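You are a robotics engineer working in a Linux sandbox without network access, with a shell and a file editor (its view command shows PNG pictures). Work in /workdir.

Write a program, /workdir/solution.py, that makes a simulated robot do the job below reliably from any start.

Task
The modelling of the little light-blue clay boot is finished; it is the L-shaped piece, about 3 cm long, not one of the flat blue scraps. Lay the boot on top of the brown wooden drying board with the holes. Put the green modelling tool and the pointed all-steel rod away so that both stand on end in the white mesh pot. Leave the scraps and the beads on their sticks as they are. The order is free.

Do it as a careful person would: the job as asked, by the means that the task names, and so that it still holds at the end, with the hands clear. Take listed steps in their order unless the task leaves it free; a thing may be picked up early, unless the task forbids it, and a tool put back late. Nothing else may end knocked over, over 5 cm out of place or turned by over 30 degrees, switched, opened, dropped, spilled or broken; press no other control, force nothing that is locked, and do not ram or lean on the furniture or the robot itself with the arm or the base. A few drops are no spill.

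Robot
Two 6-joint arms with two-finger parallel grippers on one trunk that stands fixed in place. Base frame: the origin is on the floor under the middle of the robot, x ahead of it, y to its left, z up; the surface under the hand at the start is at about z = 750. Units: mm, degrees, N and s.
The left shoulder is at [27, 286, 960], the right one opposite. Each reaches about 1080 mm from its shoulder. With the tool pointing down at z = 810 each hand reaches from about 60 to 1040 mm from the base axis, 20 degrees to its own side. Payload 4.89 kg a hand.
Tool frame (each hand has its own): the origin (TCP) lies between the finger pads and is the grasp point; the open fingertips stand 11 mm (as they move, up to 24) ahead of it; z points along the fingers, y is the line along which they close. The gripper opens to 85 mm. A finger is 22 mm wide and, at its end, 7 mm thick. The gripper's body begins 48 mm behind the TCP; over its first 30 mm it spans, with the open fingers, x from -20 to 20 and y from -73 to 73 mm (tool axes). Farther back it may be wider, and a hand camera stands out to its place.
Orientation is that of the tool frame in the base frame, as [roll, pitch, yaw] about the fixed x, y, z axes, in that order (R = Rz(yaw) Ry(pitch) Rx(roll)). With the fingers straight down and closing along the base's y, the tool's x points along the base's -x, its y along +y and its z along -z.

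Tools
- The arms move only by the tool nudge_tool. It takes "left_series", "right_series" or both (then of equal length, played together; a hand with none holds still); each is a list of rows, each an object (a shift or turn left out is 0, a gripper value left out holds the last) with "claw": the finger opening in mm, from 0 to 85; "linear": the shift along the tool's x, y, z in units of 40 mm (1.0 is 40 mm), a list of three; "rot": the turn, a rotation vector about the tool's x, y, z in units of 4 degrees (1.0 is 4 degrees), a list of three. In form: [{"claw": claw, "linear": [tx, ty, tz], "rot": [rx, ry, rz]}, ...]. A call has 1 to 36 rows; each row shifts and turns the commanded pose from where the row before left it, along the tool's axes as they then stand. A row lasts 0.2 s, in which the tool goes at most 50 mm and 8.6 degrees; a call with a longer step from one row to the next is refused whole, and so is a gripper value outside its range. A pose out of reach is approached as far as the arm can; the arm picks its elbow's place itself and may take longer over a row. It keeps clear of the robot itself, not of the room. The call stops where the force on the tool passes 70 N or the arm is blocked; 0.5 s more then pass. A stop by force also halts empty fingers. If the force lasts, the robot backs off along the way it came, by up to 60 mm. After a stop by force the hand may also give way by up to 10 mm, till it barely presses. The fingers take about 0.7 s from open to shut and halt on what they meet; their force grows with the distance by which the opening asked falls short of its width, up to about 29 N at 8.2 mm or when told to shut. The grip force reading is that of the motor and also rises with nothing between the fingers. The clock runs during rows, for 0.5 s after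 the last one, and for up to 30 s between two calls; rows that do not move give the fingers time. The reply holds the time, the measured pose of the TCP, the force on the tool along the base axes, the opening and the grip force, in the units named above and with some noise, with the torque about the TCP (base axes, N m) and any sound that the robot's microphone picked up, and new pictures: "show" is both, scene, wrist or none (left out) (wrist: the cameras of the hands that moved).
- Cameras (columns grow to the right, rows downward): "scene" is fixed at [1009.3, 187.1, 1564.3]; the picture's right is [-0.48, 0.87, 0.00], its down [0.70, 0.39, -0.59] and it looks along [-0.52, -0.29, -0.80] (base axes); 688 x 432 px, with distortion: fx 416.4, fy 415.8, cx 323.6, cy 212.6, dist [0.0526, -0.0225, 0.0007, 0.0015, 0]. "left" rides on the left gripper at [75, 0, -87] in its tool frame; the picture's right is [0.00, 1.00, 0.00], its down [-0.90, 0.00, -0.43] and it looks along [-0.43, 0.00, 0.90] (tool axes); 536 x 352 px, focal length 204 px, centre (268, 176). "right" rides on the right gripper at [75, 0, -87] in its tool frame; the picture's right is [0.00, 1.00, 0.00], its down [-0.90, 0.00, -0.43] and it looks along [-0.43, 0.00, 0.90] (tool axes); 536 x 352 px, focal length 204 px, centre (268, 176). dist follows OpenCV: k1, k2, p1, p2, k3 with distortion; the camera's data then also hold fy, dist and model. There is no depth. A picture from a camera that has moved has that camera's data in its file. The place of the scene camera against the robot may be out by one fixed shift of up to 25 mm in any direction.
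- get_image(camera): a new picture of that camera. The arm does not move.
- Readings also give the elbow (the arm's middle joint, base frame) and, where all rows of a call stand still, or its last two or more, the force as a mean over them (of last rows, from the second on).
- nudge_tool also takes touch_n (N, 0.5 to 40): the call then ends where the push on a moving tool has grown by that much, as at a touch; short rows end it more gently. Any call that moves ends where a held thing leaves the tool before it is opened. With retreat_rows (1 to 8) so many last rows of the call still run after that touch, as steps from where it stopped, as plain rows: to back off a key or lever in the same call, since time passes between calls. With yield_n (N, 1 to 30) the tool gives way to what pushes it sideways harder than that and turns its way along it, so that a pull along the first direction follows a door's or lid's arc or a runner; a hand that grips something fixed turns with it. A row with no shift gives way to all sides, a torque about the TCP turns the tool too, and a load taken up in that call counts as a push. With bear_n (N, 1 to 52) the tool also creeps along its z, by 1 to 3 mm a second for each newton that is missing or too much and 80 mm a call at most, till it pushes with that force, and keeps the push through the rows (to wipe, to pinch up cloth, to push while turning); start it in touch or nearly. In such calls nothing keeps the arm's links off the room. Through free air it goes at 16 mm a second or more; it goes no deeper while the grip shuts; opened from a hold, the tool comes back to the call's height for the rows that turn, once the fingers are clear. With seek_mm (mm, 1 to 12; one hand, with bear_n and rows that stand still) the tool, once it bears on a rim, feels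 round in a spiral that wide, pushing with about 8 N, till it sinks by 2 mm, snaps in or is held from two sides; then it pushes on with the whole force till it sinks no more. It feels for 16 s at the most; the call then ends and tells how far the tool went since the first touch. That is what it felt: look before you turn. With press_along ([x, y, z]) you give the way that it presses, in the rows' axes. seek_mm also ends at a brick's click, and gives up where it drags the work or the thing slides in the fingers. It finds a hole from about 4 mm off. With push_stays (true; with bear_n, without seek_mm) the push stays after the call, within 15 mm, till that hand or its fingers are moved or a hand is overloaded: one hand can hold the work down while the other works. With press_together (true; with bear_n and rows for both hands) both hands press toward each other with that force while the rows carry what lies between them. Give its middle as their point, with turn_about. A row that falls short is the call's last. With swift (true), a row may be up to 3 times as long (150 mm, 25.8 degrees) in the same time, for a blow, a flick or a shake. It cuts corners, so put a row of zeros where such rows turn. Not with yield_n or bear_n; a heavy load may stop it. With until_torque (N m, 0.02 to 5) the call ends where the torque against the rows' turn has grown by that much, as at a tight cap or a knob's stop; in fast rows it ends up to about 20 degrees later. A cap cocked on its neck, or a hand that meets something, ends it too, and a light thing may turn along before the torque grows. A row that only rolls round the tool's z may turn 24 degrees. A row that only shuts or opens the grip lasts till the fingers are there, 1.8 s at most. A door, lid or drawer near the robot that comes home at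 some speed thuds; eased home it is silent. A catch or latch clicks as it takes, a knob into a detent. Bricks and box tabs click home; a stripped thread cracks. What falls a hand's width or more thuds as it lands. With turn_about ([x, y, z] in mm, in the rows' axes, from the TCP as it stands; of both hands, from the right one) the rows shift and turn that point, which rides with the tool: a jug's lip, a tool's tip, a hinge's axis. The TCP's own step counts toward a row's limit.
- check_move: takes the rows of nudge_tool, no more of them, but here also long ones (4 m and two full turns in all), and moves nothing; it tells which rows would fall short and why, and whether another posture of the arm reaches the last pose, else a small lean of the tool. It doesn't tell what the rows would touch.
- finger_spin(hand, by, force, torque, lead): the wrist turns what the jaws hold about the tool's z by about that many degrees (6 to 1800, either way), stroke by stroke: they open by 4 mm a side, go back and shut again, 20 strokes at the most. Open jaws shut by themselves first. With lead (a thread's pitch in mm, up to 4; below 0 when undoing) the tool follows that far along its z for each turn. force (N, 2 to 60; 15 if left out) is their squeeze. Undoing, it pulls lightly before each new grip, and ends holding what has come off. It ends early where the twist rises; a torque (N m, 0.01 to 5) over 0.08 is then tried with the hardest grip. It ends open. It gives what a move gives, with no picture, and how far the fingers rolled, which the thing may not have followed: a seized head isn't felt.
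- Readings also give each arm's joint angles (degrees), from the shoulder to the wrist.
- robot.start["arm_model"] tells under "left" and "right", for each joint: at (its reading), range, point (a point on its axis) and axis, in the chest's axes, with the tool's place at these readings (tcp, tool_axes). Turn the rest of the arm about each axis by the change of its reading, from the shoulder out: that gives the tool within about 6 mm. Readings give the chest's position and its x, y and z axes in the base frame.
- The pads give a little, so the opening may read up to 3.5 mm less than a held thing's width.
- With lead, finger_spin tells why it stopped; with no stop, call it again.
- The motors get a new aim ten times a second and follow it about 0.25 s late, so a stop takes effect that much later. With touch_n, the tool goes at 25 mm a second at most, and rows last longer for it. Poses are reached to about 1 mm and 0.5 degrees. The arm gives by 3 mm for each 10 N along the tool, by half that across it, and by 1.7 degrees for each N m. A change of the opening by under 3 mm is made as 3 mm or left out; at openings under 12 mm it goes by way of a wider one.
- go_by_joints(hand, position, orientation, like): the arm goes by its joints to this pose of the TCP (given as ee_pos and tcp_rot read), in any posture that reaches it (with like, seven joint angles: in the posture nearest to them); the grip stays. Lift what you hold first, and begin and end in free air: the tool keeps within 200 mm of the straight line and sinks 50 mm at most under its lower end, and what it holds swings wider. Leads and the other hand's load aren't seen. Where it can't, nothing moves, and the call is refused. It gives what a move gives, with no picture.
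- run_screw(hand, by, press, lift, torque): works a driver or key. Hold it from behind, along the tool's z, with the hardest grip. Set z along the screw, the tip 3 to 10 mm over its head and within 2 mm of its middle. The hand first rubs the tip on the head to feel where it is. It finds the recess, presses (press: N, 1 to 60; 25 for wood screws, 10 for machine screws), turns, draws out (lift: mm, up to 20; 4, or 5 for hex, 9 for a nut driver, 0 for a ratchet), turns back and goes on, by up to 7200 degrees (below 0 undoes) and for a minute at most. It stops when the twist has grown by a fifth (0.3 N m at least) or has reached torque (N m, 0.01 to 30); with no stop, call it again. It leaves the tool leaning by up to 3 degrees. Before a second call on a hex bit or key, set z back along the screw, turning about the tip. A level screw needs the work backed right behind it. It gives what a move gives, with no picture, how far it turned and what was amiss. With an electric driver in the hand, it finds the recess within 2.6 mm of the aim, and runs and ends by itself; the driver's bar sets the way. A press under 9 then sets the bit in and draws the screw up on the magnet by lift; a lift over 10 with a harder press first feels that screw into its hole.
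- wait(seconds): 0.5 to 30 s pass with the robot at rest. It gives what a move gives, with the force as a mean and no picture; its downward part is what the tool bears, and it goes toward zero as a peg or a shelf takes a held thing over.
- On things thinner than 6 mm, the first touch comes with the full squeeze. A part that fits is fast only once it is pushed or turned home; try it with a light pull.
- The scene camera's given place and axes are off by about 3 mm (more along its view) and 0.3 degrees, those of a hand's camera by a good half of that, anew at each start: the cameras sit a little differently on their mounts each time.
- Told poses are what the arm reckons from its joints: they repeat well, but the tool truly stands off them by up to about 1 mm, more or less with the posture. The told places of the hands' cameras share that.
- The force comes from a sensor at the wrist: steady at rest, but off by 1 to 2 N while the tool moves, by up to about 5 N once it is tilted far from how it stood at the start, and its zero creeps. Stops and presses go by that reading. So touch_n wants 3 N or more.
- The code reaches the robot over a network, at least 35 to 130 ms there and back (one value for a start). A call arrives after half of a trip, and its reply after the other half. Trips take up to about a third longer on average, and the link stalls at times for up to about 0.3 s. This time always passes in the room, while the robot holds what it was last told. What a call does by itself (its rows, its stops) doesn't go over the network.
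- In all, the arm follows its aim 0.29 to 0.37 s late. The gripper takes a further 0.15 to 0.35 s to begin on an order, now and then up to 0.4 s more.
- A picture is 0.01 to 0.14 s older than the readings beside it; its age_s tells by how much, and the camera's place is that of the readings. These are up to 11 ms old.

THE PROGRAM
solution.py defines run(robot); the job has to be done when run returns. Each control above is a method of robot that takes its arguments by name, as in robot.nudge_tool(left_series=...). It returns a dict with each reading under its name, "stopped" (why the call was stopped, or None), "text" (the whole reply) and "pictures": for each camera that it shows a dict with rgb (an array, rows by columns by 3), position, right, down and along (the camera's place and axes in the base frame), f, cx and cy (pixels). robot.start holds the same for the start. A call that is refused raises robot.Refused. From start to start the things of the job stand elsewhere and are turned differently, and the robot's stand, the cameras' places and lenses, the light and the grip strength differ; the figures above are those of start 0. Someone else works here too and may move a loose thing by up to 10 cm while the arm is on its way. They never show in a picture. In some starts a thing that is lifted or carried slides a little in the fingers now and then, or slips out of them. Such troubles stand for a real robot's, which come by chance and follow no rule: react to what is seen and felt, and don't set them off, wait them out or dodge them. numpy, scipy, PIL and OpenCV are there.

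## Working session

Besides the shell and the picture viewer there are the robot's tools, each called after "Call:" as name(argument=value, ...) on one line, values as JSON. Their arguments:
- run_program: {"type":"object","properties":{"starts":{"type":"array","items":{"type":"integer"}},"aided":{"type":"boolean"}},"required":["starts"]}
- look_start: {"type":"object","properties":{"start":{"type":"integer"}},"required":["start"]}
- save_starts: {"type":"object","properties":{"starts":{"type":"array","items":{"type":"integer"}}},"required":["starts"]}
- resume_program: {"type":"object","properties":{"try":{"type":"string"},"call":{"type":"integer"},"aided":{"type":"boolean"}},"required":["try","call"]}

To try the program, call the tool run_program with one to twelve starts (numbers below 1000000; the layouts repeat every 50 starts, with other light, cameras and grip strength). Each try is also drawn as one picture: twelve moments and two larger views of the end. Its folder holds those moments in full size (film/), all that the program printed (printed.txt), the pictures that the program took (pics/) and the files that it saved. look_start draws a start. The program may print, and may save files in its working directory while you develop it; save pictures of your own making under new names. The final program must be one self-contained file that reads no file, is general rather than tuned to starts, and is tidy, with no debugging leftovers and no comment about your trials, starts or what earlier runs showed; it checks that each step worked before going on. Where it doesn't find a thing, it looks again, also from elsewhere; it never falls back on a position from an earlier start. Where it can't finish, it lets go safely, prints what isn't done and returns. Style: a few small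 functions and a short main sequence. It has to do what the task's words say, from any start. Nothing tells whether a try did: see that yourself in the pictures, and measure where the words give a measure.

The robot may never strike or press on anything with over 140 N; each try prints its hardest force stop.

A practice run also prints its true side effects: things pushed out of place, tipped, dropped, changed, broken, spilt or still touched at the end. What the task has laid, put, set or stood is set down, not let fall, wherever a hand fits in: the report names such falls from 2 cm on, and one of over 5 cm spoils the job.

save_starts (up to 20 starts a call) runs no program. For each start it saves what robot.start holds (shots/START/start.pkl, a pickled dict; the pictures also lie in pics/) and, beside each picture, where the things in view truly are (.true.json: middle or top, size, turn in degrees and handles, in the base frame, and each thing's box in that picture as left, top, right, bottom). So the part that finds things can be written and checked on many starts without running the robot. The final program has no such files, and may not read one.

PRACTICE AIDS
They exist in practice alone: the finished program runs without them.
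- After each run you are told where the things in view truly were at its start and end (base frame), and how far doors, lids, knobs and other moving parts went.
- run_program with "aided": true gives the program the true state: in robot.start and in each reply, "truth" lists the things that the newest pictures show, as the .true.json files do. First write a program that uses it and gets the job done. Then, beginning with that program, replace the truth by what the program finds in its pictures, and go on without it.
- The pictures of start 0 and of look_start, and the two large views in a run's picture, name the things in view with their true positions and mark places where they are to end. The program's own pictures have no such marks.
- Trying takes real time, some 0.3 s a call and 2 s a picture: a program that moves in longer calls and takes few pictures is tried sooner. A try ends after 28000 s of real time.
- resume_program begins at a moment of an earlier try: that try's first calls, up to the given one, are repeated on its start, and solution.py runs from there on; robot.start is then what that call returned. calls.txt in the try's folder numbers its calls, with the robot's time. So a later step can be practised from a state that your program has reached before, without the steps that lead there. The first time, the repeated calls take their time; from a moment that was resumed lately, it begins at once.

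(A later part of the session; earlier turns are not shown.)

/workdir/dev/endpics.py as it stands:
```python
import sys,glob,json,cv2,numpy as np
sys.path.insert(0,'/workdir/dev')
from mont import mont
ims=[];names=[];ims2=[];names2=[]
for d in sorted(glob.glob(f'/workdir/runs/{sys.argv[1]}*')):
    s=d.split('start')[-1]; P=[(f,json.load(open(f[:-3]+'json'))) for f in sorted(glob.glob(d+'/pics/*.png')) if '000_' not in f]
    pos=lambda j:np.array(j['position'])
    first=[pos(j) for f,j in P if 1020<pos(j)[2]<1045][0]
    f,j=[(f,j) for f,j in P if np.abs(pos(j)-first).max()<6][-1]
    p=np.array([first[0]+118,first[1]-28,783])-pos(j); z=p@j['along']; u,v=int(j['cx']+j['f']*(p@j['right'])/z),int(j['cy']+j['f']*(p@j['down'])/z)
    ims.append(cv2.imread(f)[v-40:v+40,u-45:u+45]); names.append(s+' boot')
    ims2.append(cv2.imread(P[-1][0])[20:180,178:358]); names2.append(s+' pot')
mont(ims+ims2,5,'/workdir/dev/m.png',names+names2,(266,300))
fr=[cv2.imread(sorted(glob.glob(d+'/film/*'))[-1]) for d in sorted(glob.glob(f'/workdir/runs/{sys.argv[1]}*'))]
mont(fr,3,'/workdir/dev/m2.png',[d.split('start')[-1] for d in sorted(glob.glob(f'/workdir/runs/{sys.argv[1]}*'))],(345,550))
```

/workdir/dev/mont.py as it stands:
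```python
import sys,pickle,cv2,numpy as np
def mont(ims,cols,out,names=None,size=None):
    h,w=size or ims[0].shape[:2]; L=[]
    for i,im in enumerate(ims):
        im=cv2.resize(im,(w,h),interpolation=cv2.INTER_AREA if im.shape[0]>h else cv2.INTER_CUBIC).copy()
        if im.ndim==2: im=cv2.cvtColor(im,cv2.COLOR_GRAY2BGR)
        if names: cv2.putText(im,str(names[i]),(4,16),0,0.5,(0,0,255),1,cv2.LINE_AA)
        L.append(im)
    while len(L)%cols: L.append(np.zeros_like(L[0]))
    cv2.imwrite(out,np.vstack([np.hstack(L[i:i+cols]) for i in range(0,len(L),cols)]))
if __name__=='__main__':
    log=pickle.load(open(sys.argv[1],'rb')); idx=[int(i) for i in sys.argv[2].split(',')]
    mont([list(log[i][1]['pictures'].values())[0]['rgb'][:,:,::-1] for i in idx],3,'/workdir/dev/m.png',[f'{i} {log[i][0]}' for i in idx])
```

View /workdir/dev/m.png

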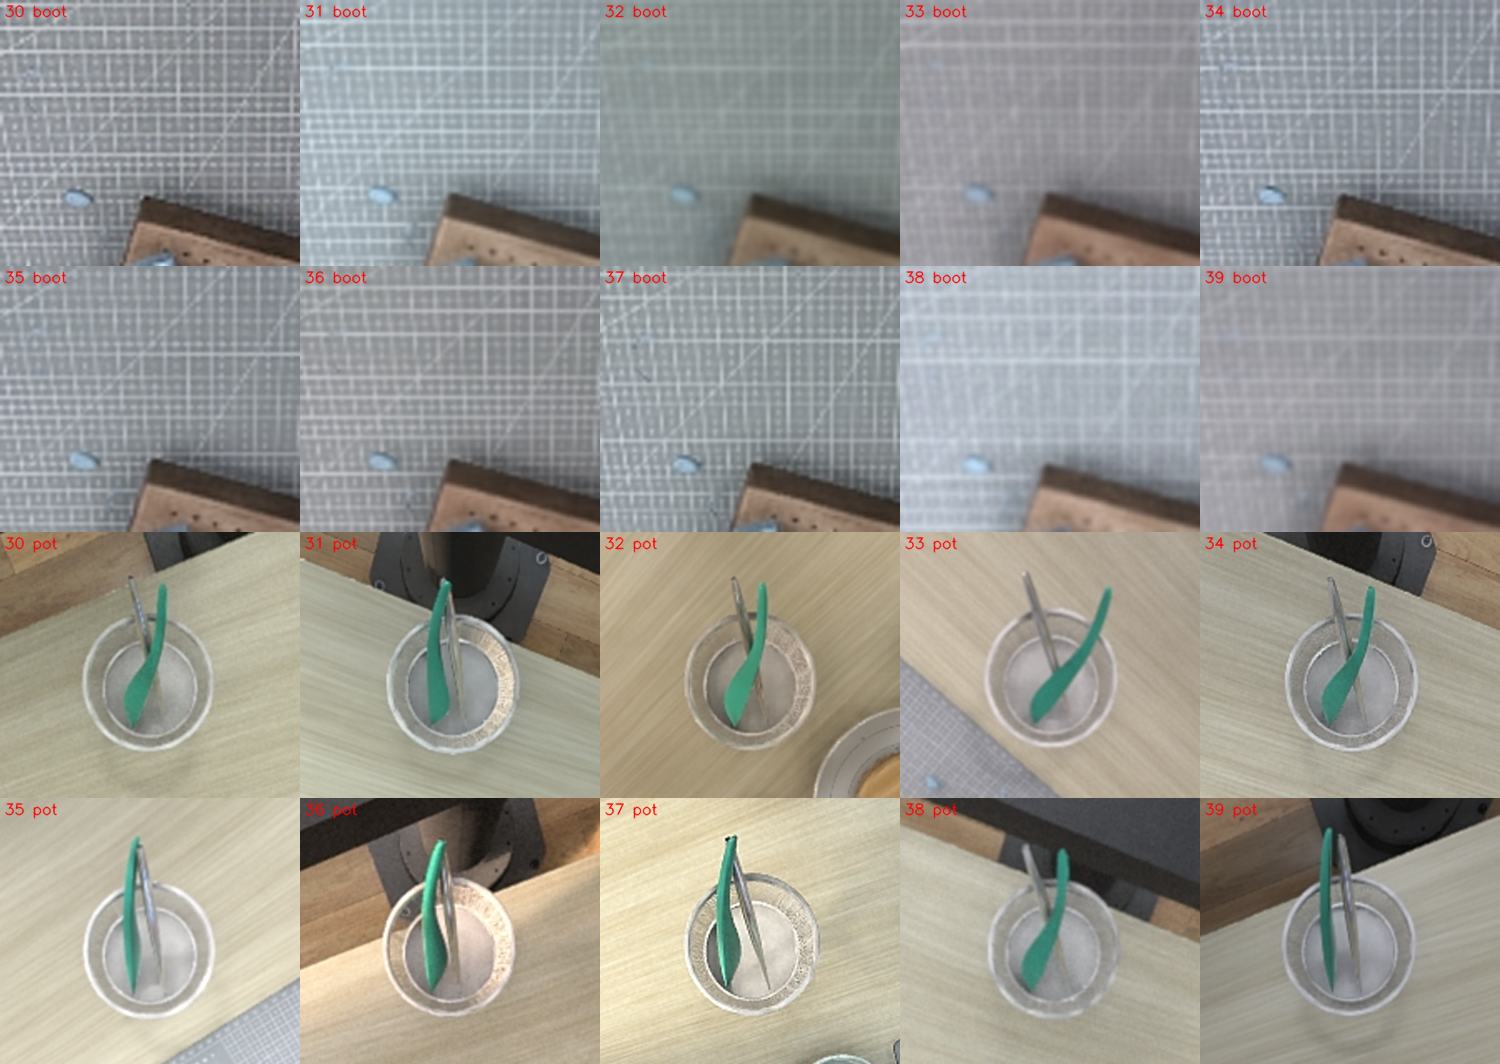

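View /workdir/dev/m2.png

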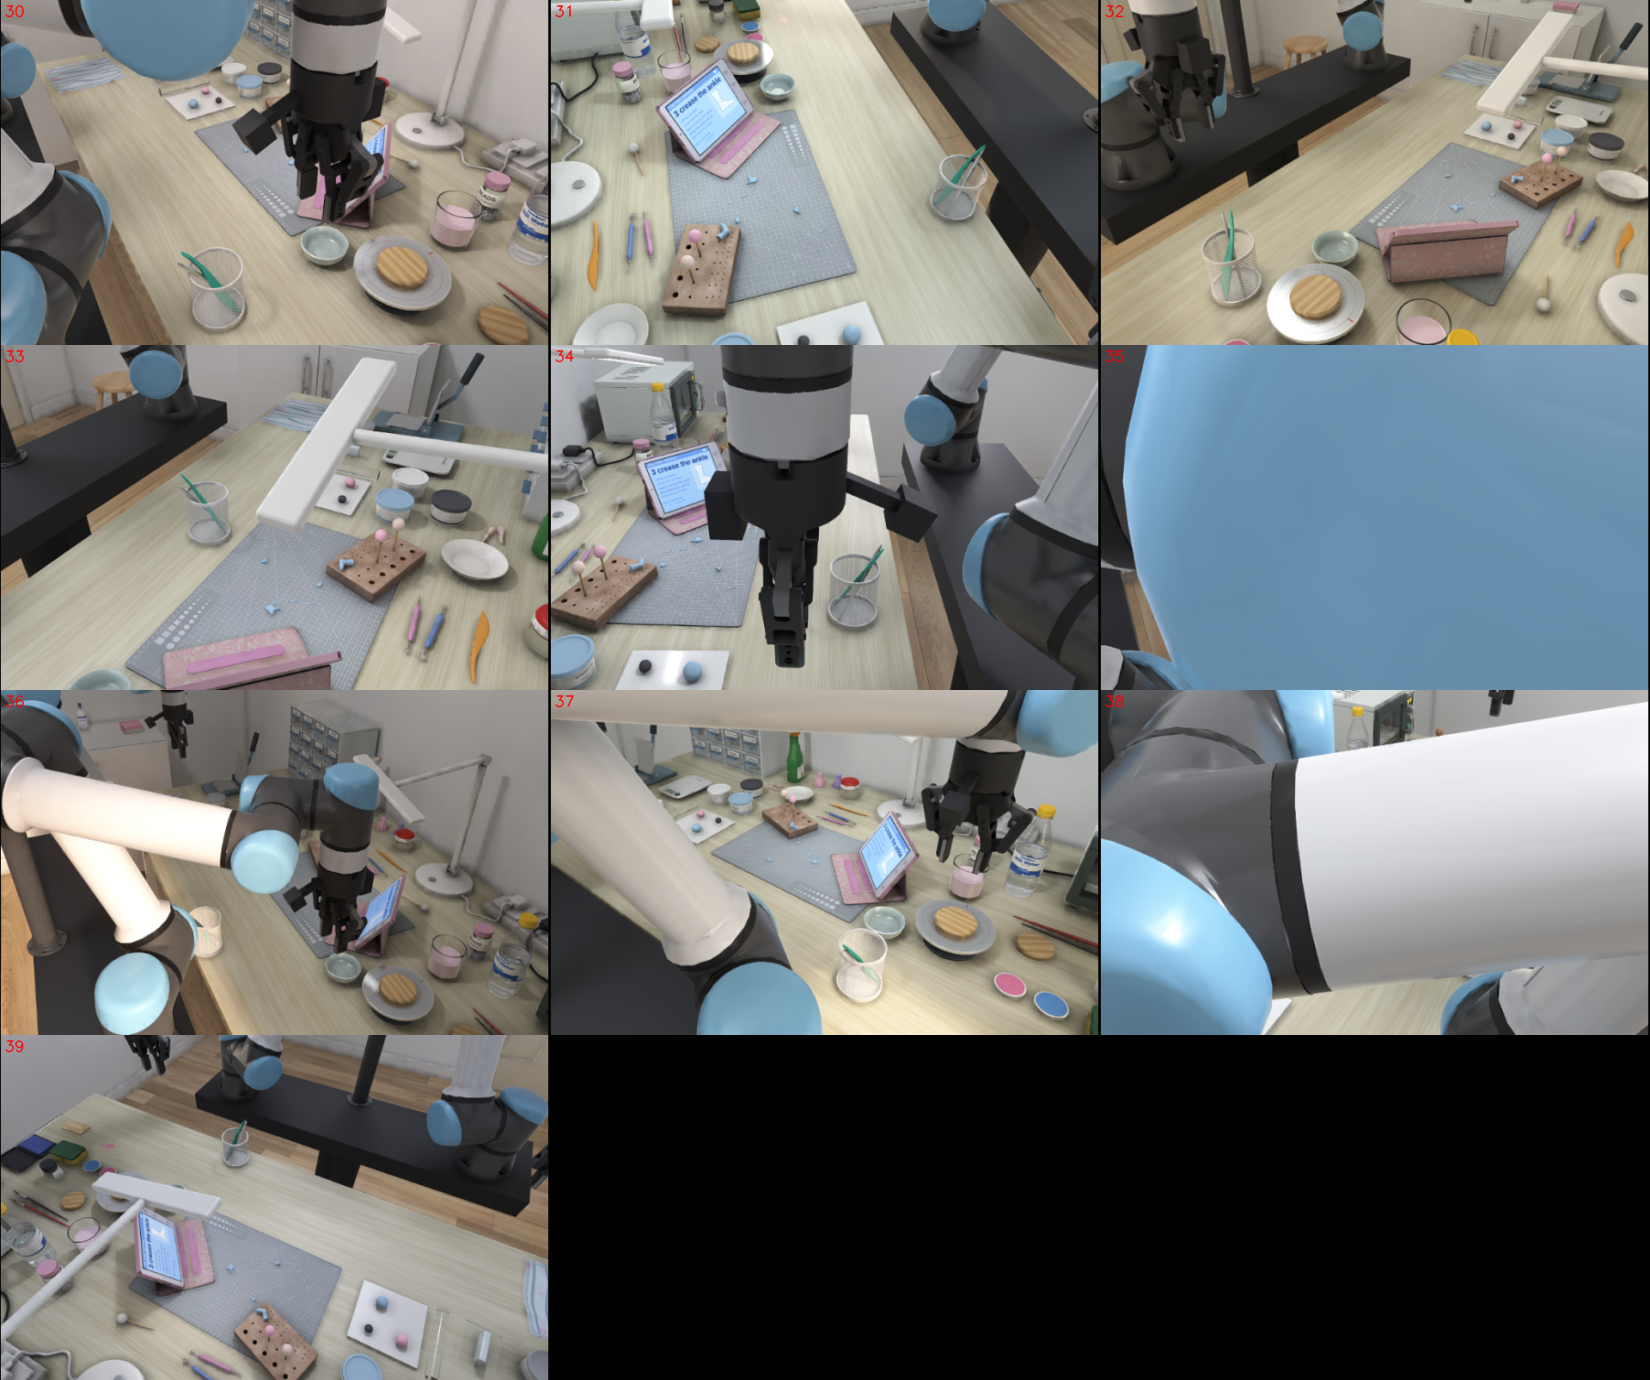

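```bash
cd /workdir; sed -i 's/first\[0\]+118,first\[1\]-28/first[0]+183,first[1]-25/; s/\[v-40:v+40,u-45:u+45\]/[v-27:v+27,u-30:u+30]/' dev/endpics.py; python dev/endpics.py 023; python -c "
import cv2; im=cv2.imread('/workdir/dev/m.png'); cv2.imwrite('/workdir/dev/m3.png',im[:532])"; md5sum solution.py
```

```text
58fcf1d0049494527640eefb77fdfedd  solution.py
```

View /workdir/dev/m3.png

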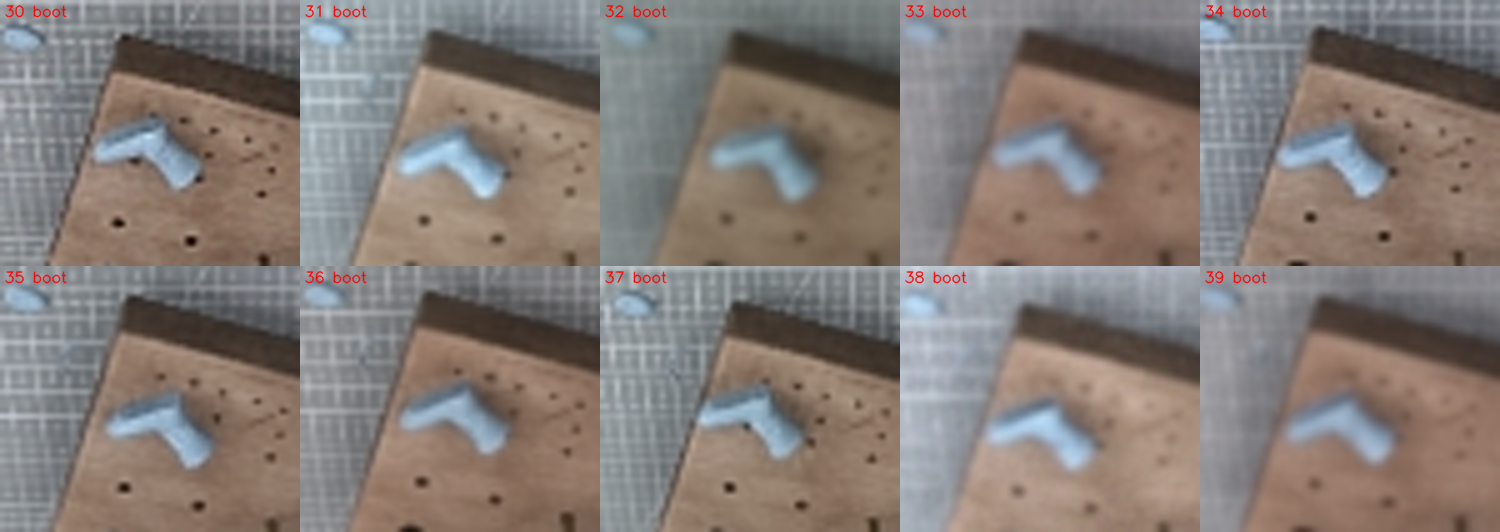

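Call:
run_program(starts=[40,41,42,43,44,45,46,47,48,49])

```text
start 40: the program ran to its end; ended at 188 s after 110 calls; force stops 0; side effects: none; picture: runs/024_start40/film.png
truly, at the start (base frame, mm): creased clay boot middle [653.0, 22.0, 758.0]; wooden drying board middle [768.0, 156.0, 765.0], turned -108.0 degrees; green modelling tool middle [583.0, -28.0, 756.0], turned 37.0 degrees; steel detail rod middle [644.0, -70.0, 756.0], turned 36.0 degrees; tablet next key middle [657.0, -268.0, 852.0], slid to -0.0 (shut 0.0, open 1.0); beige clay bead middle [786.0, 188.0, 837.0], turned -108.0 degrees; pink clay bead middle [770.0, 142.0, 837.0], turned -108.0 degrees; blue clay tub lid middle [745.0, 335.0, 792.0], turned -98.0 degrees; black clay ball middle [638.0, 325.0, 765.0]; tablet back key middle [645.0, -256.0, 827.0], slid to -0.0 (shut 0.0, open 1.0); beige bead stick middle [787.0, 189.0, 796.0], turned -108.0 degrees; blue clay ball middle [565.0, 335.0, 769.0]; pink bead stick middle [771.0, 142.0, 796.0], turned -108.0 degrees; blue clay tub middle [745.0, 335.0, 772.0], turned -98.0 degrees; white work tile middle [595.0, 360.0, 753.0], turned -88.0 degrees; pink clay ball middle [630.0, 395.0, 768.0]
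truly, at the end (base frame, mm): creased clay boot middle [721.0, 104.0, 783.0]; wooden drying board middle [768.0, 156.0, 765.0], turned -108.0 degrees; green modelling tool middle [335.0, -138.0, 817.0], turned -51.0 degrees; pot top [337.0, -143.0, 754.0], turned -159.0 degrees; steel detail rod middle [329.0, -138.0, 815.0], turned 3.0 degrees; large display base middle [600.0, -410.0, 802.0], turned -90.0 degrees; pink paint pan middle [550.0, -535.0, 756.0], turned -90.0 degrees; turntable plate middle [600.0, -410.0, 791.0], turned to -0.0 degrees (shut 0.0, open 360.0); clear rolling paddle middle [565.0, 545.0, 767.0], turned -94.0 degrees; clear clay roller middle [595.0, 463.0, 762.0], turned -89.0 degrees; blue paint pan middle [550.0, -600.0, 756.0], turned -90.0 degrees; blue clay ball middle [565.0, 335.0, 769.0]; modelling turntable middle [600.0, -410.0, 766.0], turned -90.0 degrees; bead bowl middle [540.0, -290.0, 767.0], turned -90.0 degrees; pink clay ball middle [630.0, 395.0, 768.0]; white work tile middle [595.0, 360.0, 753.0], turned -88.0 degrees
truly, parts that move: tablet next key slides from 0 (shut) to 1 (open) mm: -0 at the start, -0 to -0 on the way, -0 at the end; tablet back key slides from 0 (shut) to 1 (open) mm: -0 at the start, -0 to -0 on the way, -0 at the end; lamp head turns from 0 (shut) to 30 (open) degrees: 15 at the start, 15 to 15 on the way, 15 at the end; turntable plate turns from 0 (shut) to 360 (open) degrees: -0 at the start, -0 to -0 on the way, -0 at the end; tablet holder turns from 0 (shut) to -45 (open) degrees: 0.1 at the start, 0.1 to 0.1 on the way, 0.1 at the end; tablet case stand turns from 0 (shut) to -40 (open) degrees: 0 at the start, 0 to 0 on the way, 0 at the end; tablet power key slides from 0 (shut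) to 1 (open) mm: -0 at the start, -0 to -0 on the way, -0 at the end

start 41: the program ran to its end; ended at 154 s after 91 calls; force stops 0; side effects: none; picture: runs/024_start41/film.png
truly, at the start (base frame, mm): creased clay boot middle [653.0, 22.0, 758.0]; wooden drying board middle [768.0, 156.0, 765.0], turned -108.0 degrees; green modelling tool middle [583.0, -28.0, 756.0], turned 37.0 degrees; pot top [364.0, -92.0, 754.0], turned 38.0 degrees; steel detail rod middle [644.0, -70.0, 756.0], turned 36.0 degrees; tablet next key middle [657.0, -268.0, 852.0], slid to -0.0 (shut 0.0, open 1.0); tablet back key middle [645.0, -256.0, 827.0], slid to -0.0 (shut 0.0, open 1.0); white tablet middle [708.0, -194.0, 818.0], turned -136.0 degrees; tablet holder middle [711.0, -197.0, 817.0], turned to 0.1 degrees (shut 0.0, open -45.0); tablet power key middle [627.0, -237.0, 787.0], slid to -0.0 (shut 0.0, open 1.0); tablet case stand middle [724.0, -211.0, 794.0], turned to 0.0 degrees (shut 0.0, open -40.0); lamp head middle [752.0, -90.0, 1115.0], turned to 15.0 degrees (shut 0.0, open 30.0); bead bowl middle [540.0, -290.0, 767.0], turned -90.0 degrees; pink tablet case middle [678.0, -162.0, 756.0], turned -136.0 degrees; large display base middle [600.0, -410.0, 802.0], turned -90.0 degrees; turntable plate middle [600.0, -410.0, 791.0], turned to -0.0 degrees (shut 0.0, open 360.0)
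truly, at the end (base frame, mm): creased clay boot middle [719.0, 104.0, 783.0]; wooden drying board middle [768.0, 156.0, 765.0], turned -108.0 degrees; green modelling tool middle [363.0, -83.0, 818.0], turned -62.0 degrees; pot top [362.0, -90.0, 754.0], turned 38.0 degrees; steel detail rod middle [354.0, -87.0, 814.0], turned 8.0 degrees; large display base middle [600.0, -410.0, 802.0], turned -90.0 degrees; pink paint pan middle [550.0, -535.0, 756.0], turned -90.0 degrees; turntable plate middle [600.0, -410.0, 791.0], turned to -0.0 degrees (shut 0.0, open 360.0); clear clay roller middle [595.0, 463.0, 762.0], turned -89.0 degrees; blue paint pan middle [550.0, -600.0, 756.0], turned -90.0 degrees; blue clay ball middle [565.0, 335.0, 769.0]; modelling turntable middle [600.0, -410.0, 766.0], turned -90.0 degrees; bead bowl middle [540.0, -290.0, 767.0], turned -90.0 degrees; pink clay ball middle [630.0, 395.0, 768.0]; white work tile middle [595.0, 360.0, 753.0], turned -88.0 degrees; tablet next key middle [657.0, -268.0, 852.0], slid to -0.0 (shut 0.0, open 1.0)
truly, parts that move: tablet next key slides from 0 (shut) to 1 (open) mm: -0 at the start, -0 to -0 on the way, -0 at the end; tablet back key slides from 0 (shut) to 1 (open) mm: -0 at the start, -0 to -0 on the way, -0 at the end; tablet holder turns from 0 (shut) to -45 (open) degrees: 0.1 at the start, 0.1 to 0.1 on the way, 0.1 at the end; tablet power key slides from 0 (shut) to 1 (open) mm: -0 at the start, -0 to -0 on the way, -0 at the end; tablet case stand turns from 0 (shut) to -40 (open) degrees: 0 at the start, 0 to 0 on the way, 0 at the end; lamp head turns from 0 (shut) to 30 (open) degrees: 15 at the start, 15 to 15 on the way, 15 at the end; turntable plate turns from 0 (shut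) to 360 (open) degrees: -0 at the start, -0 to -0 on the way, -0 at the end

start 42: the program ran to its end; ended at 160 s after 91 calls; force stops 0; side effects: none; picture: runs/024_start42/film.png
truly, at the start (base frame, mm): creased clay boot middle [603.0, 22.0, 758.0]; wooden drying board middle [718.0, 156.0, 765.0], turned -108.0 degrees; green modelling tool middle [533.0, -28.0, 756.0], turned 37.0 degrees; pot top [284.0, -109.0, 754.0], turned 84.0 degrees; steel detail rod middle [594.0, -70.0, 756.0], turned 36.0 degrees; tablet next key middle [607.0, -268.0, 852.0], slid to -0.0 (shut 0.0, open 1.0); tablet back key middle [595.0, -256.0, 827.0], slid to -0.0 (shut 0.0, open 1.0); lamp head middle [702.0, -90.0, 1115.0], turned to 15.0 degrees (shut 0.0, open 30.0); white tablet middle [658.0, -194.0, 818.0], turned -136.0 degrees; tablet holder middle [661.0, -197.0, 817.0], turned to 0.1 degrees (shut 0.0, open -45.0); tablet power key middle [577.0, -237.0, 787.0], slid to -0.0 (shut 0.0, open 1.0); tablet case stand middle [674.0, -211.0, 794.0], turned to 0.0 degrees (shut 0.0, open -40.0); beige clay bead middle [736.0, 188.0, 837.0], turned -108.0 degrees; blue clay ball middle [515.0, 335.0, 769.0]; pink clay bead middle [720.0, 142.0, 837.0], turned -108.0 degrees; black clay ball middle [588.0, 325.0, 765.0]
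truly, at the end (base frame, mm): creased clay boot middle [675.0, 105.0, 783.0]; wooden drying board middle [718.0, 156.0, 765.0], turned -108.0 degrees; green modelling tool middle [266.0, -115.0, 817.0], turned -24.0 degrees; pot top [282.0, -107.0, 754.0], turned 84.0 degrees; steel detail rod middle [275.0, -101.0, 815.0], turned -7.0 degrees; large display base middle [550.0, -410.0, 802.0], turned -90.0 degrees; turntable plate middle [550.0, -410.0, 791.0], turned to -0.0 degrees (shut 0.0, open 360.0); pink paint pan middle [500.0, -535.0, 756.0], turned -90.0 degrees; clear clay roller middle [545.0, 463.0, 762.0], turned -89.0 degrees; blue paint pan middle [500.0, -600.0, 756.0], turned -90.0 degrees; modelling turntable middle [550.0, -410.0, 766.0], turned -90.0 degrees; blue clay ball middle [515.0, 335.0, 769.0]; pink clay ball middle [580.0, 395.0, 768.0]; white work tile middle [545.0, 360.0, 753.0], turned -88.0 degrees; bead bowl middle [490.0, -290.0, 767.0], turned -90.0 degrees; varnish jar lid middle [582.0, -674.0, 800.0], turned -90.0 degrees
truly, parts that move: tablet next key slides from 0 (shut) to 1 (open) mm: -0 at the start, -0 to -0 on the way, -0 at the end; tablet back key slides from 0 (shut) to 1 (open) mm: -0 at the start, -0 to -0 on the way, -0 at the end; lamp head turns from 0 (shut) to 30 (open) degrees: 15 at the start, 15 to 15 on the way, 15 at the end; tablet holder turns from 0 (shut) to -45 (open) degrees: 0.1 at the start, 0.1 to 0.1 on the way, 0.1 at the end; tablet power key slides from 0 (shut) to 1 (open) mm: -0 at the start, -0 to -0 on the way, -0 at the end; tablet case stand turns from 0 (shut) to -40 (open) degrees: 0 at the start, 0 to 0 on the way, 0 at the end; turntable plate turns from 0 (shut) to 360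 (open) degrees: -0 at the start, -0 to -0 on the way, -0 at the end

start 43: the program ran to its end; ended at 164 s after 97 calls; force stops 0; side effects: none; picture: runs/024_start43/film.png
truly, at the start (base frame, mm): creased clay boot middle [603.0, -78.0, 758.0]; wooden drying board middle [718.0, 56.0, 765.0], turned -108.0 degrees; green modelling tool middle [533.0, -128.0, 756.0], turned 37.0 degrees; pot top [241.0, -173.0, 754.0], turned -177.0 degrees; steel detail rod middle [594.0, -170.0, 756.0], turned 36.0 degrees; tablet next key middle [607.0, -368.0, 852.0], slid to -0.0 (shut 0.0, open 1.0); tablet back key middle [595.0, -356.0, 827.0], slid to -0.0 (shut 0.0, open 1.0); beige clay bead middle [736.0, 88.0, 837.0], turned -108.0 degrees; tablet power key middle [577.0, -337.0, 787.0], slid to -0.0 (shut 0.0, open 1.0); pink clay bead middle [720.0, 42.0, 837.0], turned -108.0 degrees; white tablet middle [658.0, -294.0, 818.0], turned -136.0 degrees; tablet holder middle [661.0, -297.0, 817.0], turned to 0.1 degrees (shut 0.0, open -45.0); bead bowl middle [490.0, -390.0, 767.0], turned -90.0 degrees; beige bead stick middle [737.0, 89.0, 796.0], turned -108.0 degrees; blue clay tub lid middle [695.0, 235.0, 792.0], turned -98.0 degrees; pink bead stick middle [721.0, 42.0, 796.0], turned -108.0 degrees
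truly, at the end (base frame, mm): creased clay boot middle [674.0, 2.0, 783.0]; wooden drying board middle [718.0, 56.0, 765.0], turned -108.0 degrees; green modelling tool middle [241.0, -164.0, 818.0], turned -63.0 degrees; pot top [239.0, -171.0, 754.0], turned -176.0 degrees; steel detail rod middle [231.0, -167.0, 815.0], turned 4.0 degrees; offcut tub lid middle [510.0, 555.0, 792.0], turned -82.0 degrees; large display base middle [550.0, -510.0, 802.0], turned -90.0 degrees; turntable plate middle [550.0, -510.0, 791.0], turned to -0.0 degrees (shut 0.0, open 360.0); bead bowl middle [490.0, -390.0, 767.0], turned -90.0 degrees; offcut tub middle [510.0, 555.0, 772.0], turned -82.0 degrees; clear rolling paddle middle [515.0, 445.0, 767.0], turned -94.0 degrees; modelling turntable middle [550.0, -510.0, 766.0], turned -90.0 degrees; clear clay roller middle [545.0, 363.0, 762.0], turned -89.0 degrees; pink paint pan middle [500.0, -635.0, 756.0], turned -90.0 degrees; striped work cloth middle [315.0, 632.0, 752.0], its own corners [[200.0, 728.0, 751.0], [214.0, 525.0, 751.0], [423.0, 542.0, 751.0], [406.0, 744.0, 753.0]], 94% lying open; blue paint pan middle [500.0, -700.0, 756.0], turned -90.0 degrees
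truly, parts that move: tablet next key slides from 0 (shut) to 1 (open) mm: -0 at the start, -0 to -0 on the way, -0 at the end; tablet back key slides from 0 (shut) to 1 (open) mm: -0 at the start, -0 to -0 on the way, -0 at the end; tablet power key slides from 0 (shut) to 1 (open) mm: -0 at the start, -0 to -0 on the way, -0 at the end; tablet holder turns from 0 (shut) to -45 (open) degrees: 0.1 at the start, 0.1 to 0.1 on the way, 0.1 at the end; tablet case stand turns from 0 (shut) to -40 (open) degrees: 0 at the start, 0 to 0 on the way, 0 at the end; turntable plate turns from 0 (shut) to 360 (open) degrees: -0 at the start, -0 to -0 on the way, -0 at the end; lamp head turns from 0 (shut) to 30 (open) degrees: 15 at the start, 15 to 15 on the way, 15 at the end

start 44: the program ran to its end; ended at 167 s after 91 calls; force stops 0; side effects: none; picture: runs/024_start44/film.png
truly, at the start (base frame, mm): creased clay boot middle [603.0, -78.0, 758.0]; wooden drying board middle [718.0, 56.0, 765.0], turned -108.0 degrees; green modelling tool middle [533.0, -128.0, 756.0], turned 37.0 degrees; steel detail rod middle [594.0, -170.0, 756.0], turned 36.0 degrees; tablet next key middle [607.0, -368.0, 852.0], slid to -0.0 (shut 0.0, open 1.0); pink clay bead middle [720.0, 42.0, 837.0], turned -108.0 degrees; beige clay bead middle [736.0, 88.0, 837.0], turned -108.0 degrees; tablet back key middle [595.0, -356.0, 827.0], slid to -0.0 (shut 0.0, open 1.0); lamp head middle [702.0, -190.0, 1115.0], turned to 15.0 degrees (shut 0.0, open 30.0); pink bead stick middle [721.0, 42.0, 796.0], turned -108.0 degrees; white tablet middle [658.0, -294.0, 818.0], turned -136.0 degrees; beige bead stick middle [737.0, 89.0, 796.0], turned -108.0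 degrees; tablet holder middle [661.0, -297.0, 817.0], turned to 0.1 degrees (shut 0.0, open -45.0); tablet power key middle [577.0, -337.0, 787.0], slid to -0.0 (shut 0.0, open 1.0); tablet case stand middle [674.0, -311.0, 794.0], turned to 0.0 degrees (shut 0.0, open -40.0); blue clay tub lid middle [695.0, 235.0, 792.0], turned -98.0 degrees
truly, at the end (base frame, mm): creased clay boot middle [670.0, 6.0, 783.0]; wooden drying board middle [718.0, 56.0, 765.0], turned -108.0 degrees; green modelling tool middle [394.0, -210.0, 819.0], turned -65.0 degrees; pot top [399.0, -211.0, 754.0], turned -170.0 degrees; steel detail rod middle [394.0, -202.0, 815.0], turned -19.0 degrees; offcut tub lid middle [510.0, 555.0, 792.0], turned -82.0 degrees; large display base middle [550.0, -510.0, 802.0], turned -90.0 degrees; turntable plate middle [550.0, -510.0, 791.0], turned to -0.0 degrees (shut 0.0, open 360.0); offcut tub middle [510.0, 555.0, 772.0], turned -82.0 degrees; bead bowl middle [490.0, -390.0, 767.0], turned -90.0 degrees; clear rolling paddle middle [515.0, 445.0, 767.0], turned -94.0 degrees; clear clay roller middle [545.0, 363.0, 762.0], turned -89.0 degrees; striped work cloth middle [315.0, 632.0, 752.0], its own corners [[200.0, 728.0, 751.0], [214.0, 525.0, 751.0], [423.0, 542.0, 751.0], [406.0, 744.0, 753.0]], 94% lying open; pink paint pan middle [500.0, -635.0, 756.0], turned -90.0 degrees; brush pot middle [399.0, -211.0, 799.0], turned -170.0 degrees; blue paint pan middle [500.0, -700.0, 756.0], turned -90.0 degrees
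truly, parts that move: tablet next key slides from 0 (shut) to 1 (open) mm: -0 at the start, -0 to -0 on the way, -0 at the end; tablet back key slides from 0 (shut) to 1 (open) mm: -0 at the start, -0 to -0 on the way, -0 at the end; lamp head turns from 0 (shut) to 30 (open) degrees: 15 at the start, 15 to 15 on the way, 15 at the end; tablet holder turns from 0 (shut) to -45 (open) degrees: 0.1 at the start, 0.1 to 0.1 on the way, 0.1 at the end; tablet power key slides from 0 (shut) to 1 (open) mm: -0 at the start, -0 to -0 on the way, -0 at the end; tablet case stand turns from 0 (shut) to -40 (open) degrees: 0 at the start, 0 to 0 on the way, 0 at the end; turntable plate turns from 0 (shut) to 360 (open) degrees: -0 at the start, -0 to -0 on the way, -0 at the end; kitchen scale tare button slides from 0 (shut) to 2 (open) mm: -0 at the start, -0 to -0 on the way, -0 at the end

start 45: the program ran to its end; ended at 160 s after 93 calls; force stops 0; side effects: none; picture: runs/024_start45/film.png
truly, at the start (base frame, mm): creased clay boot middle [653.0, -28.0, 758.0]; wooden drying board middle [768.0, 106.0, 765.0], turned -108.0 degrees; green modelling tool middle [583.0, -78.0, 756.0], turned 37.0 degrees; steel detail rod middle [644.0, -120.0, 756.0], turned 36.0 degrees; tablet next key middle [657.0, -318.0, 852.0], slid to -0.0 (shut 0.0, open 1.0); tablet back key middle [645.0, -306.0, 827.0], slid to -0.0 (shut 0.0, open 1.0); lamp head middle [752.0, -140.0, 1115.0], turned to 15.0 degrees (shut 0.0, open 30.0); tablet power key middle [627.0, -287.0, 787.0], slid to -0.0 (shut 0.0, open 1.0); bead bowl middle [540.0, -340.0, 767.0], turned -90.0 degrees; white tablet middle [708.0, -244.0, 818.0], turned -136.0 degrees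; tablet holder middle [711.0, -247.0, 817.0], turned to 0.1 degrees (shut 0.0, open -45.0); brush pot middle [323.0, -247.0, 799.0], turned 177.0 degrees; pink clay bead middle [770.0, 92.0, 837.0], turned -108.0 degrees; tablet case stand middle [724.0, -261.0, 794.0], turned to 0.0 degrees (shut 0.0, open -40.0); pink tablet case middle [678.0, -212.0, 756.0], turned -136.0 degrees; pointed clay offcut middle [585.0, 21.0, 755.0]
truly, at the end (base frame, mm): creased clay boot middle [722.0, 53.0, 783.0]; wooden drying board middle [768.0, 106.0, 765.0], turned -108.0 degrees; green modelling tool middle [314.0, -250.0, 819.0], turned -36.0 degrees; pot top [321.0, -245.0, 754.0], turned 177.0 degrees; steel detail rod middle [312.0, -241.0, 815.0], turned 7.0 degrees; large display base middle [600.0, -460.0, 802.0], turned -90.0 degrees; turntable plate middle [600.0, -460.0, 791.0], turned to -0.0 degrees (shut 0.0, open 360.0); pink paint pan middle [550.0, -585.0, 756.0], turned -90.0 degrees; bead bowl middle [540.0, -340.0, 767.0], turned -90.0 degrees; modelling turntable middle [600.0, -460.0, 766.0], turned -90.0 degrees; clear clay roller middle [595.0, 413.0, 762.0], turned -89.0 degrees; brush pot middle [321.0, -245.0, 799.0], turned 177.0 degrees; tablet next key middle [657.0, -318.0, 852.0], slid to -0.0 (shut 0.0, open 1.0); blue paint pan middle [550.0, -650.0, 756.0], turned -90.0 degrees; tablet back key middle [645.0, -306.0, 827.0], slid to -0.0 (shut 0.0, open 1.0); blue clay ball middle [565.0, 285.0, 769.0]
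truly, parts that move: tablet next key slides from 0 (shut) to 1 (open) mm: -0 at the start, -0 to -0 on the way, -0 at the end; tablet back key slides from 0 (shut) to 1 (open) mm: -0 at the start, -0 to -0 on the way, -0 at the end; lamp head turns from 0 (shut) to 30 (open) degrees: 15 at the start, 15 to 15 on the way, 15 at the end; tablet power key slides from 0 (shut) to 1 (open) mm: -0 at the start, -0 to -0 on the way, -0 at the end; tablet holder turns from 0 (shut) to -45 (open) degrees: 0.1 at the start, 0.1 to 0.1 on the way, 0.1 at the end; tablet case stand turns from 0 (shut) to -40 (open) degrees: 0 at the start, 0 to 0 on the way, 0 at the end; turntable plate turns from 0 (shut) to 360 (open) degrees: -0 at the start, -0 to -0 on the way, -0 at the end

start 46: the program ran to its end; ended at 173 s after 94 calls; force stops 0; side effects: none; picture: runs/024_start46/film.png
truly, at the start (base frame, mm): creased clay boot middle [653.0, -28.0, 758.0]; wooden drying board middle [768.0, 106.0, 765.0], turned -108.0 degrees; green modelling tool middle [583.0, -78.0, 756.0], turned 37.0 degrees; pot top [303.0, -528.0, 754.0], turned 141.0 degrees; steel detail rod middle [644.0, -120.0, 756.0], turned 36.0 degrees; tablet next key middle [657.0, -318.0, 852.0], slid to -0.0 (shut 0.0, open 1.0); tablet back key middle [645.0, -306.0, 827.0], slid to -0.0 (shut 0.0, open 1.0); large display base middle [600.0, -460.0, 802.0], turned -90.0 degrees; bead bowl middle [540.0, -340.0, 767.0], turned -90.0 degrees; turntable plate middle [600.0, -460.0, 791.0], turned to -0.0 degrees (shut 0.0, open 360.0); tablet power key middle [627.0, -287.0, 787.0], slid to -0.0 (shut 0.0, open 1.0); modelling turntable middle [600.0, -460.0, 766.0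], turned -90.0 degrees; white tablet middle [708.0, -244.0, 818.0], turned -136.0 degrees; tablet holder middle [711.0, -247.0, 817.0], turned to 0.1 degrees (shut 0.0, open -45.0); lamp head middle [752.0, -140.0, 1115.0], turned to 15.0 degrees (shut 0.0, open 30.0); tablet case stand middle [724.0, -261.0, 794.0], turned to 0.0 degrees (shut 0.0, open -40.0)
truly, at the end (base frame, mm): creased clay boot middle [723.0, 55.0, 783.0]; wooden drying board middle [768.0, 106.0, 765.0], turned -108.0 degrees; green modelling tool middle [300.0, -520.0, 817.0], turned -55.0 degrees; pot top [302.0, -526.0, 754.0], turned 141.0 degrees; steel detail rod middle [293.0, -520.0, 815.0], turned 3.0 degrees; brush pot middle [302.0, -526.0, 799.0], turned 141.0 degrees; large display base middle [600.0, -460.0, 802.0], turned -90.0 degrees; turntable plate middle [600.0, -460.0, 791.0], turned to -0.0 degrees (shut 0.0, open 360.0); clear rolling paddle middle [565.0, 495.0, 767.0], turned -94.0 degrees; pink paint pan middle [550.0, -585.0, 756.0], turned -90.0 degrees; bead bowl middle [540.0, -340.0, 767.0], turned -90.0 degrees; modelling turntable middle [600.0, -460.0, 766.0], turned -90.0 degrees; clear clay roller middle [595.0, 413.0, 762.0], turned -89.0 degrees; striped work cloth middle [364.0, 682.0, 752.0], its own corners [[250.0, 778.0, 751.0], [264.0, 575.0, 751.0], [473.0, 592.0, 751.0], [456.0, 794.0, 753.0]], 94% lying open; blue paint pan middle [550.0, -650.0, 756.0], turned -90.0 degrees; blue clay ball middle [565.0, 285.0, 769.0]
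truly, parts that move: tablet next key slides from 0 (shut) to 1 (open) mm: -0 at the start, -0 to -0 on the way, -0 at the end; tablet back key slides from 0 (shut) to 1 (open) mm: -0 at the start, -0 to -0 on the way, -0 at the end; turntable plate turns from 0 (shut) to 360 (open) degrees: -0 at the start, -0 to -0 on the way, -0 at the end; tablet power key slides from 0 (shut) to 1 (open) mm: -0 at the start, -0 to -0 on the way, -0 at the end; tablet holder turns from 0 (shut) to -45 (open) degrees: 0.1 at the start, 0.1 to 0.1 on the way, 0.1 at the end; lamp head turns from 0 (shut) to 30 (open) degrees: 15 at the start, 15 to 15 on the way, 15 at the end; tablet case stand turns from 0 (shut) to -40 (open) degrees: 0 at the start, 0 to 0 on the way, 0 at the end

start 47: the program ran to its end; ended at 154 s after 91 calls; force stops 0; side effects: none; picture: runs/024_start47/film.png
truly, at the start (base frame, mm): creased clay boot middle [653.0, -78.0, 758.0]; wooden drying board middle [768.0, 56.0, 765.0], turned -108.0 degrees; green modelling tool middle [583.0, -128.0, 756.0], turned 37.0 degrees; steel detail rod middle [644.0, -170.0, 756.0], turned 36.0 degrees; tablet next key middle [657.0, -368.0, 852.0], slid to -0.0 (shut 0.0, open 1.0); tablet back key middle [645.0, -356.0, 827.0], slid to -0.0 (shut 0.0, open 1.0); tablet power key middle [627.0, -337.0, 787.0], slid to -0.0 (shut 0.0, open 1.0); large display base middle [600.0, -510.0, 802.0], turned -90.0 degrees; bead bowl middle [540.0, -390.0, 767.0], turned -90.0 degrees; turntable plate middle [600.0, -510.0, 791.0], turned to -0.0 degrees (shut 0.0, open 360.0); white tablet middle [708.0, -294.0, 818.0], turned -136.0 degrees; tablet holder middle [711.0, -297.0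, 817.0], turned to 0.1 degrees (shut 0.0, open -45.0); modelling turntable middle [600.0, -510.0, 766.0], turned -90.0 degrees; tablet case stand middle [724.0, -311.0, 794.0], turned to 0.0 degrees (shut 0.0, open -40.0); pink tablet case middle [678.0, -262.0, 756.0], turned -136.0 degrees; blue clay ball middle [565.0, 235.0, 769.0]
truly, at the end (base frame, mm): creased clay boot middle [725.0, 3.0, 783.0]; wooden drying board middle [768.0, 56.0, 765.0], turned -108.0 degrees; green modelling tool middle [322.0, -214.0, 817.0], turned -57.0 degrees; pot top [323.0, -221.0, 754.0], turned 53.0 degrees; steel detail rod middle [315.0, -216.0, 814.0], turned 1.0 degrees; large display base middle [600.0, -510.0, 802.0], turned -90.0 degrees; turntable plate middle [600.0, -510.0, 791.0], turned to -0.0 degrees (shut 0.0, open 360.0); bead bowl middle [540.0, -390.0, 767.0], turned -90.0 degrees; striped work cloth middle [364.0, 632.0, 752.0], its own corners [[250.0, 728.0, 751.0], [264.0, 525.0, 751.0], [473.0, 542.0, 751.0], [456.0, 744.0, 753.0]], 94% lying open; modelling turntable middle [600.0, -510.0, 766.0], turned -90.0 degrees; pink paint pan middle [550.0, -635.0, 756.0], turned -90.0 degrees; clear clay roller middle [595.0, 363.0, 762.0], turned -89.0 degrees; brush pot middle [323.0, -221.0, 799.0], turned 53.0 degrees; blue paint pan middle [550.0, -700.0, 756.0], turned -90.0 degrees; blue clay ball middle [565.0, 235.0, 769.0]; pink clay ball middle [630.0, 295.0, 768.0]
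truly, parts that move: tablet next key slides from 0 (shut) to 1 (open) mm: -0 at the start, -0 to -0 on the way, -0 at the end; tablet back key slides from 0 (shut) to 1 (open) mm: -0 at the start, -0 to -0 on the way, -0 at the end; tablet power key slides from 0 (shut) to 1 (open) mm: -0 at the start, -0 to -0 on the way, -0 at the end; turntable plate turns from 0 (shut) to 360 (open) degrees: -0 at the start, -0 to -0 on the way, -0 at the end; tablet holder turns from 0 (shut) to -45 (open) degrees: 0.1 at the start, 0.1 to 0.1 on the way, 0.1 at the end; tablet case stand turns from 0 (shut) to -40 (open) degrees: 0 at the start, 0 to 0 on the way, 0 at the end; lamp head turns from 0 (shut) to 30 (open) degrees: 15 at the start, 15 to 15 on the way, 15 at the end

start 48: the program ran to its end; ended at 160 s after 91 calls; force stops 0; side effects: none; picture: runs/024_start48/film.png
truly, at the start (base frame, mm): creased clay boot middle [653.0, -78.0, 758.0]; wooden drying board middle [768.0, 56.0, 765.0], turned -108.0 degrees; green modelling tool middle [583.0, -128.0, 756.0], turned 37.0 degrees; steel detail rod middle [644.0, -170.0, 756.0], turned 36.0 degrees; large display base middle [600.0, -510.0, 802.0], turned -90.0 degrees; turntable plate middle [600.0, -510.0, 791.0], turned to -0.0 degrees (shut 0.0, open 360.0); lid middle [850.0, -570.0, 960.0], turned -90.0 degrees; modelling turntable middle [600.0, -510.0, 766.0], turned -90.0 degrees; blue clay ball middle [565.0, 235.0, 769.0]; pink clay bead middle [770.0, 42.0, 837.0], turned -108.0 degrees; black clay ball middle [638.0, 225.0, 765.0]; beige clay bead middle [786.0, 88.0, 837.0], turned -108.0 degrees; rinse glass middle [765.0, -475.0, 792.0], turned -90.0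 degrees; pointed clay offcut middle [585.0, -29.0, 755.0]; bead bowl middle [540.0, -390.0, 767.0], turned -90.0 degrees; tablet power key middle [627.0, -337.0, 787.0], slid to -0.0 (shut 0.0, open 1.0)
truly, at the end (base frame, mm): creased clay boot middle [723.0, 2.0, 783.0]; wooden drying board middle [768.0, 56.0, 765.0], turned -108.0 degrees; green modelling tool middle [405.0, -427.0, 818.0], turned -48.0 degrees; pot top [417.0, -421.0, 754.0], turned 27.0 degrees; steel detail rod middle [411.0, -413.0, 815.0], turned -12.0 degrees; brush pot middle [417.0, -421.0, 799.0], turned 27.0 degrees; large display base middle [600.0, -510.0, 802.0], turned -90.0 degrees; turntable plate middle [600.0, -510.0, 791.0], turned to -0.0 degrees (shut 0.0, open 360.0); bead bowl middle [540.0, -390.0, 767.0], turned -90.0 degrees; modelling turntable middle [600.0, -510.0, 766.0], turned -90.0 degrees; pink paint pan middle [550.0, -635.0, 756.0], turned -90.0 degrees; clear clay roller middle [595.0, 363.0, 762.0], turned -89.0 degrees; blue paint pan middle [550.0, -700.0, 756.0], turned -90.0 degrees; blue clay ball middle [565.0, 235.0, 769.0]; pink clay ball middle [630.0, 295.0, 768.0]; white work tile middle [595.0, 260.0, 753.0], turned -88.0 degrees
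truly, parts that move: turntable plate turns from 0 (shut) to 360 (open) degrees: -0 at the start, -0 to -0 on the way, -0 at the end; tablet power key slides from 0 (shut) to 1 (open) mm: -0 at the start, -0 to -0 on the way, -0 at the end; lamp head turns from 0 (shut) to 30 (open) degrees: 15 at the start, 15 to 15 on the way, 15 at the end; tablet next key slides from 0 (shut) to 1 (open) mm: -0 at the start, -0 to -0 on the way, -0 at the end; tablet back key slides from 0 (shut) to 1 (open) mm: -0 at the start, -0 to -0 on the way, -0 at the end; tablet holder turns from 0 (shut) to -45 (open) degrees: 0.1 at the start, 0.1 to 0.1 on the way, 0.1 at the end; tablet case stand turns from 0 (shut) to -40 (open) degrees: 0 at the start, 0 to 0 on the way, 0 at the end

start 49: the program ran to its end; ended at 180 s after 99 calls; force stops 0; side effects: none; picture: runs/024_start49/film.png
truly, at the start (base frame, mm): creased clay boot middle [653.0, -78.0, 758.0]; wooden drying board middle [768.0, 56.0, 765.0], turned -108.0 degrees; green modelling tool middle [583.0, -128.0, 756.0], turned 37.0 degrees; pot top [305.0, -275.0, 754.0], turned 83.0 degrees; steel detail rod middle [644.0, -170.0, 756.0], turned 36.0 degrees; tablet next key middle [657.0, -368.0, 852.0], slid to -0.0 (shut 0.0, open 1.0); large display base middle [600.0, -510.0, 802.0], turned -90.0 degrees; tablet back key middle [645.0, -356.0, 827.0], slid to -0.0 (shut 0.0, open 1.0); turntable plate middle [600.0, -510.0, 791.0], turned to -0.0 degrees (shut 0.0, open 360.0); bead bowl middle [540.0, -390.0, 767.0], turned -90.0 degrees; tablet power key middle [627.0, -337.0, 787.0], slid to -0.0 (shut 0.0, open 1.0); modelling turntable middle [600.0, -510.0, 766.0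], turned -90.0 degrees; pink clay bead middle [770.0, 42.0, 837.0], turned -108.0 degrees; white tablet middle [708.0, -294.0, 818.0], turned -136.0 degrees; tablet holder middle [711.0, -297.0, 817.0], turned to 0.1 degrees (shut 0.0, open -45.0); pointed clay offcut middle [585.0, -29.0, 755.0]
truly, at the end (base frame, mm): creased clay boot middle [724.0, 3.0, 783.0]; wooden drying board middle [768.0, 56.0, 765.0], turned -108.0 degrees; green modelling tool middle [300.0, -276.0, 818.0], turned -41.0 degrees; steel detail rod middle [296.0, -270.0, 814.0], turned 1.0 degrees; large display base middle [600.0, -510.0, 802.0], turned -90.0 degrees; turntable plate middle [600.0, -510.0, 791.0], turned to -0.0 degrees (shut 0.0, open 360.0); bead bowl middle [540.0, -390.0, 767.0], turned -90.0 degrees; striped work cloth middle [365.0, 632.0, 752.0], its own corners [[250.0, 728.0, 751.0], [264.0, 525.0, 751.0], [473.0, 542.0, 751.0], [456.0, 744.0, 753.0]], 94% lying open; clear rolling paddle middle [565.0, 445.0, 767.0], turned -94.0 degrees; brush pot middle [304.0, -274.0, 799.0], turned 84.0 degrees; modelling turntable middle [600.0, -510.0, 766.0], turned -90.0 degrees; pink paint pan middle [550.0, -635.0, 756.0], turned -90.0 degrees; clear clay roller middle [595.0, 363.0, 762.0], turned -89.0 degrees; blue paint pan middle [550.0, -700.0, 756.0], turned -90.0 degrees; blue clay ball middle [565.0, 235.0, 769.0]; pink clay ball middle [630.0, 295.0, 768.0]
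truly, parts that move: tablet next key slides from 0 (shut) to 1 (open) mm: -0 at the start, -0 to -0 on the way, -0 at the end; tablet back key slides from 0 (shut) to 1 (open) mm: -0 at the start, -0 to -0 on the way, -0 at the end; turntable plate turns from 0 (shut) to 360 (open) degrees: -0 at the start, -0 to -0 on the way, -0 at the end; tablet power key slides from 0 (shut) to 1 (open) mm: -0 at the start, -0 to -0 on the way, -0 at the end; tablet holder turns from 0 (shut) to -45 (open) degrees: 0.1 at the start, 0.1 to 0.1 on the way, 0.1 at the end; lamp head turns from 0 (shut) to 30 (open) degrees: 15 at the start, 15 to 15 on the way, 15 at the end; tablet case stand turns from 0 (shut) to -40 (open) degrees: 0 at the start, 0 to 0 on the way, 0 at the end
```

```bash
cd /workdir; cp solution.py dev/final_r8.py; python dev/endpics.py 024; python -c "
import cv2; im=cv2.imread('/workdir/dev/m.png'); cv2.imwrite('/workdir/dev/m3.png',cv2.resize(im,None,fx=.75,fy=.75,interpolation=cv2.INTER_AREA))"
```

```text
(no output)
```

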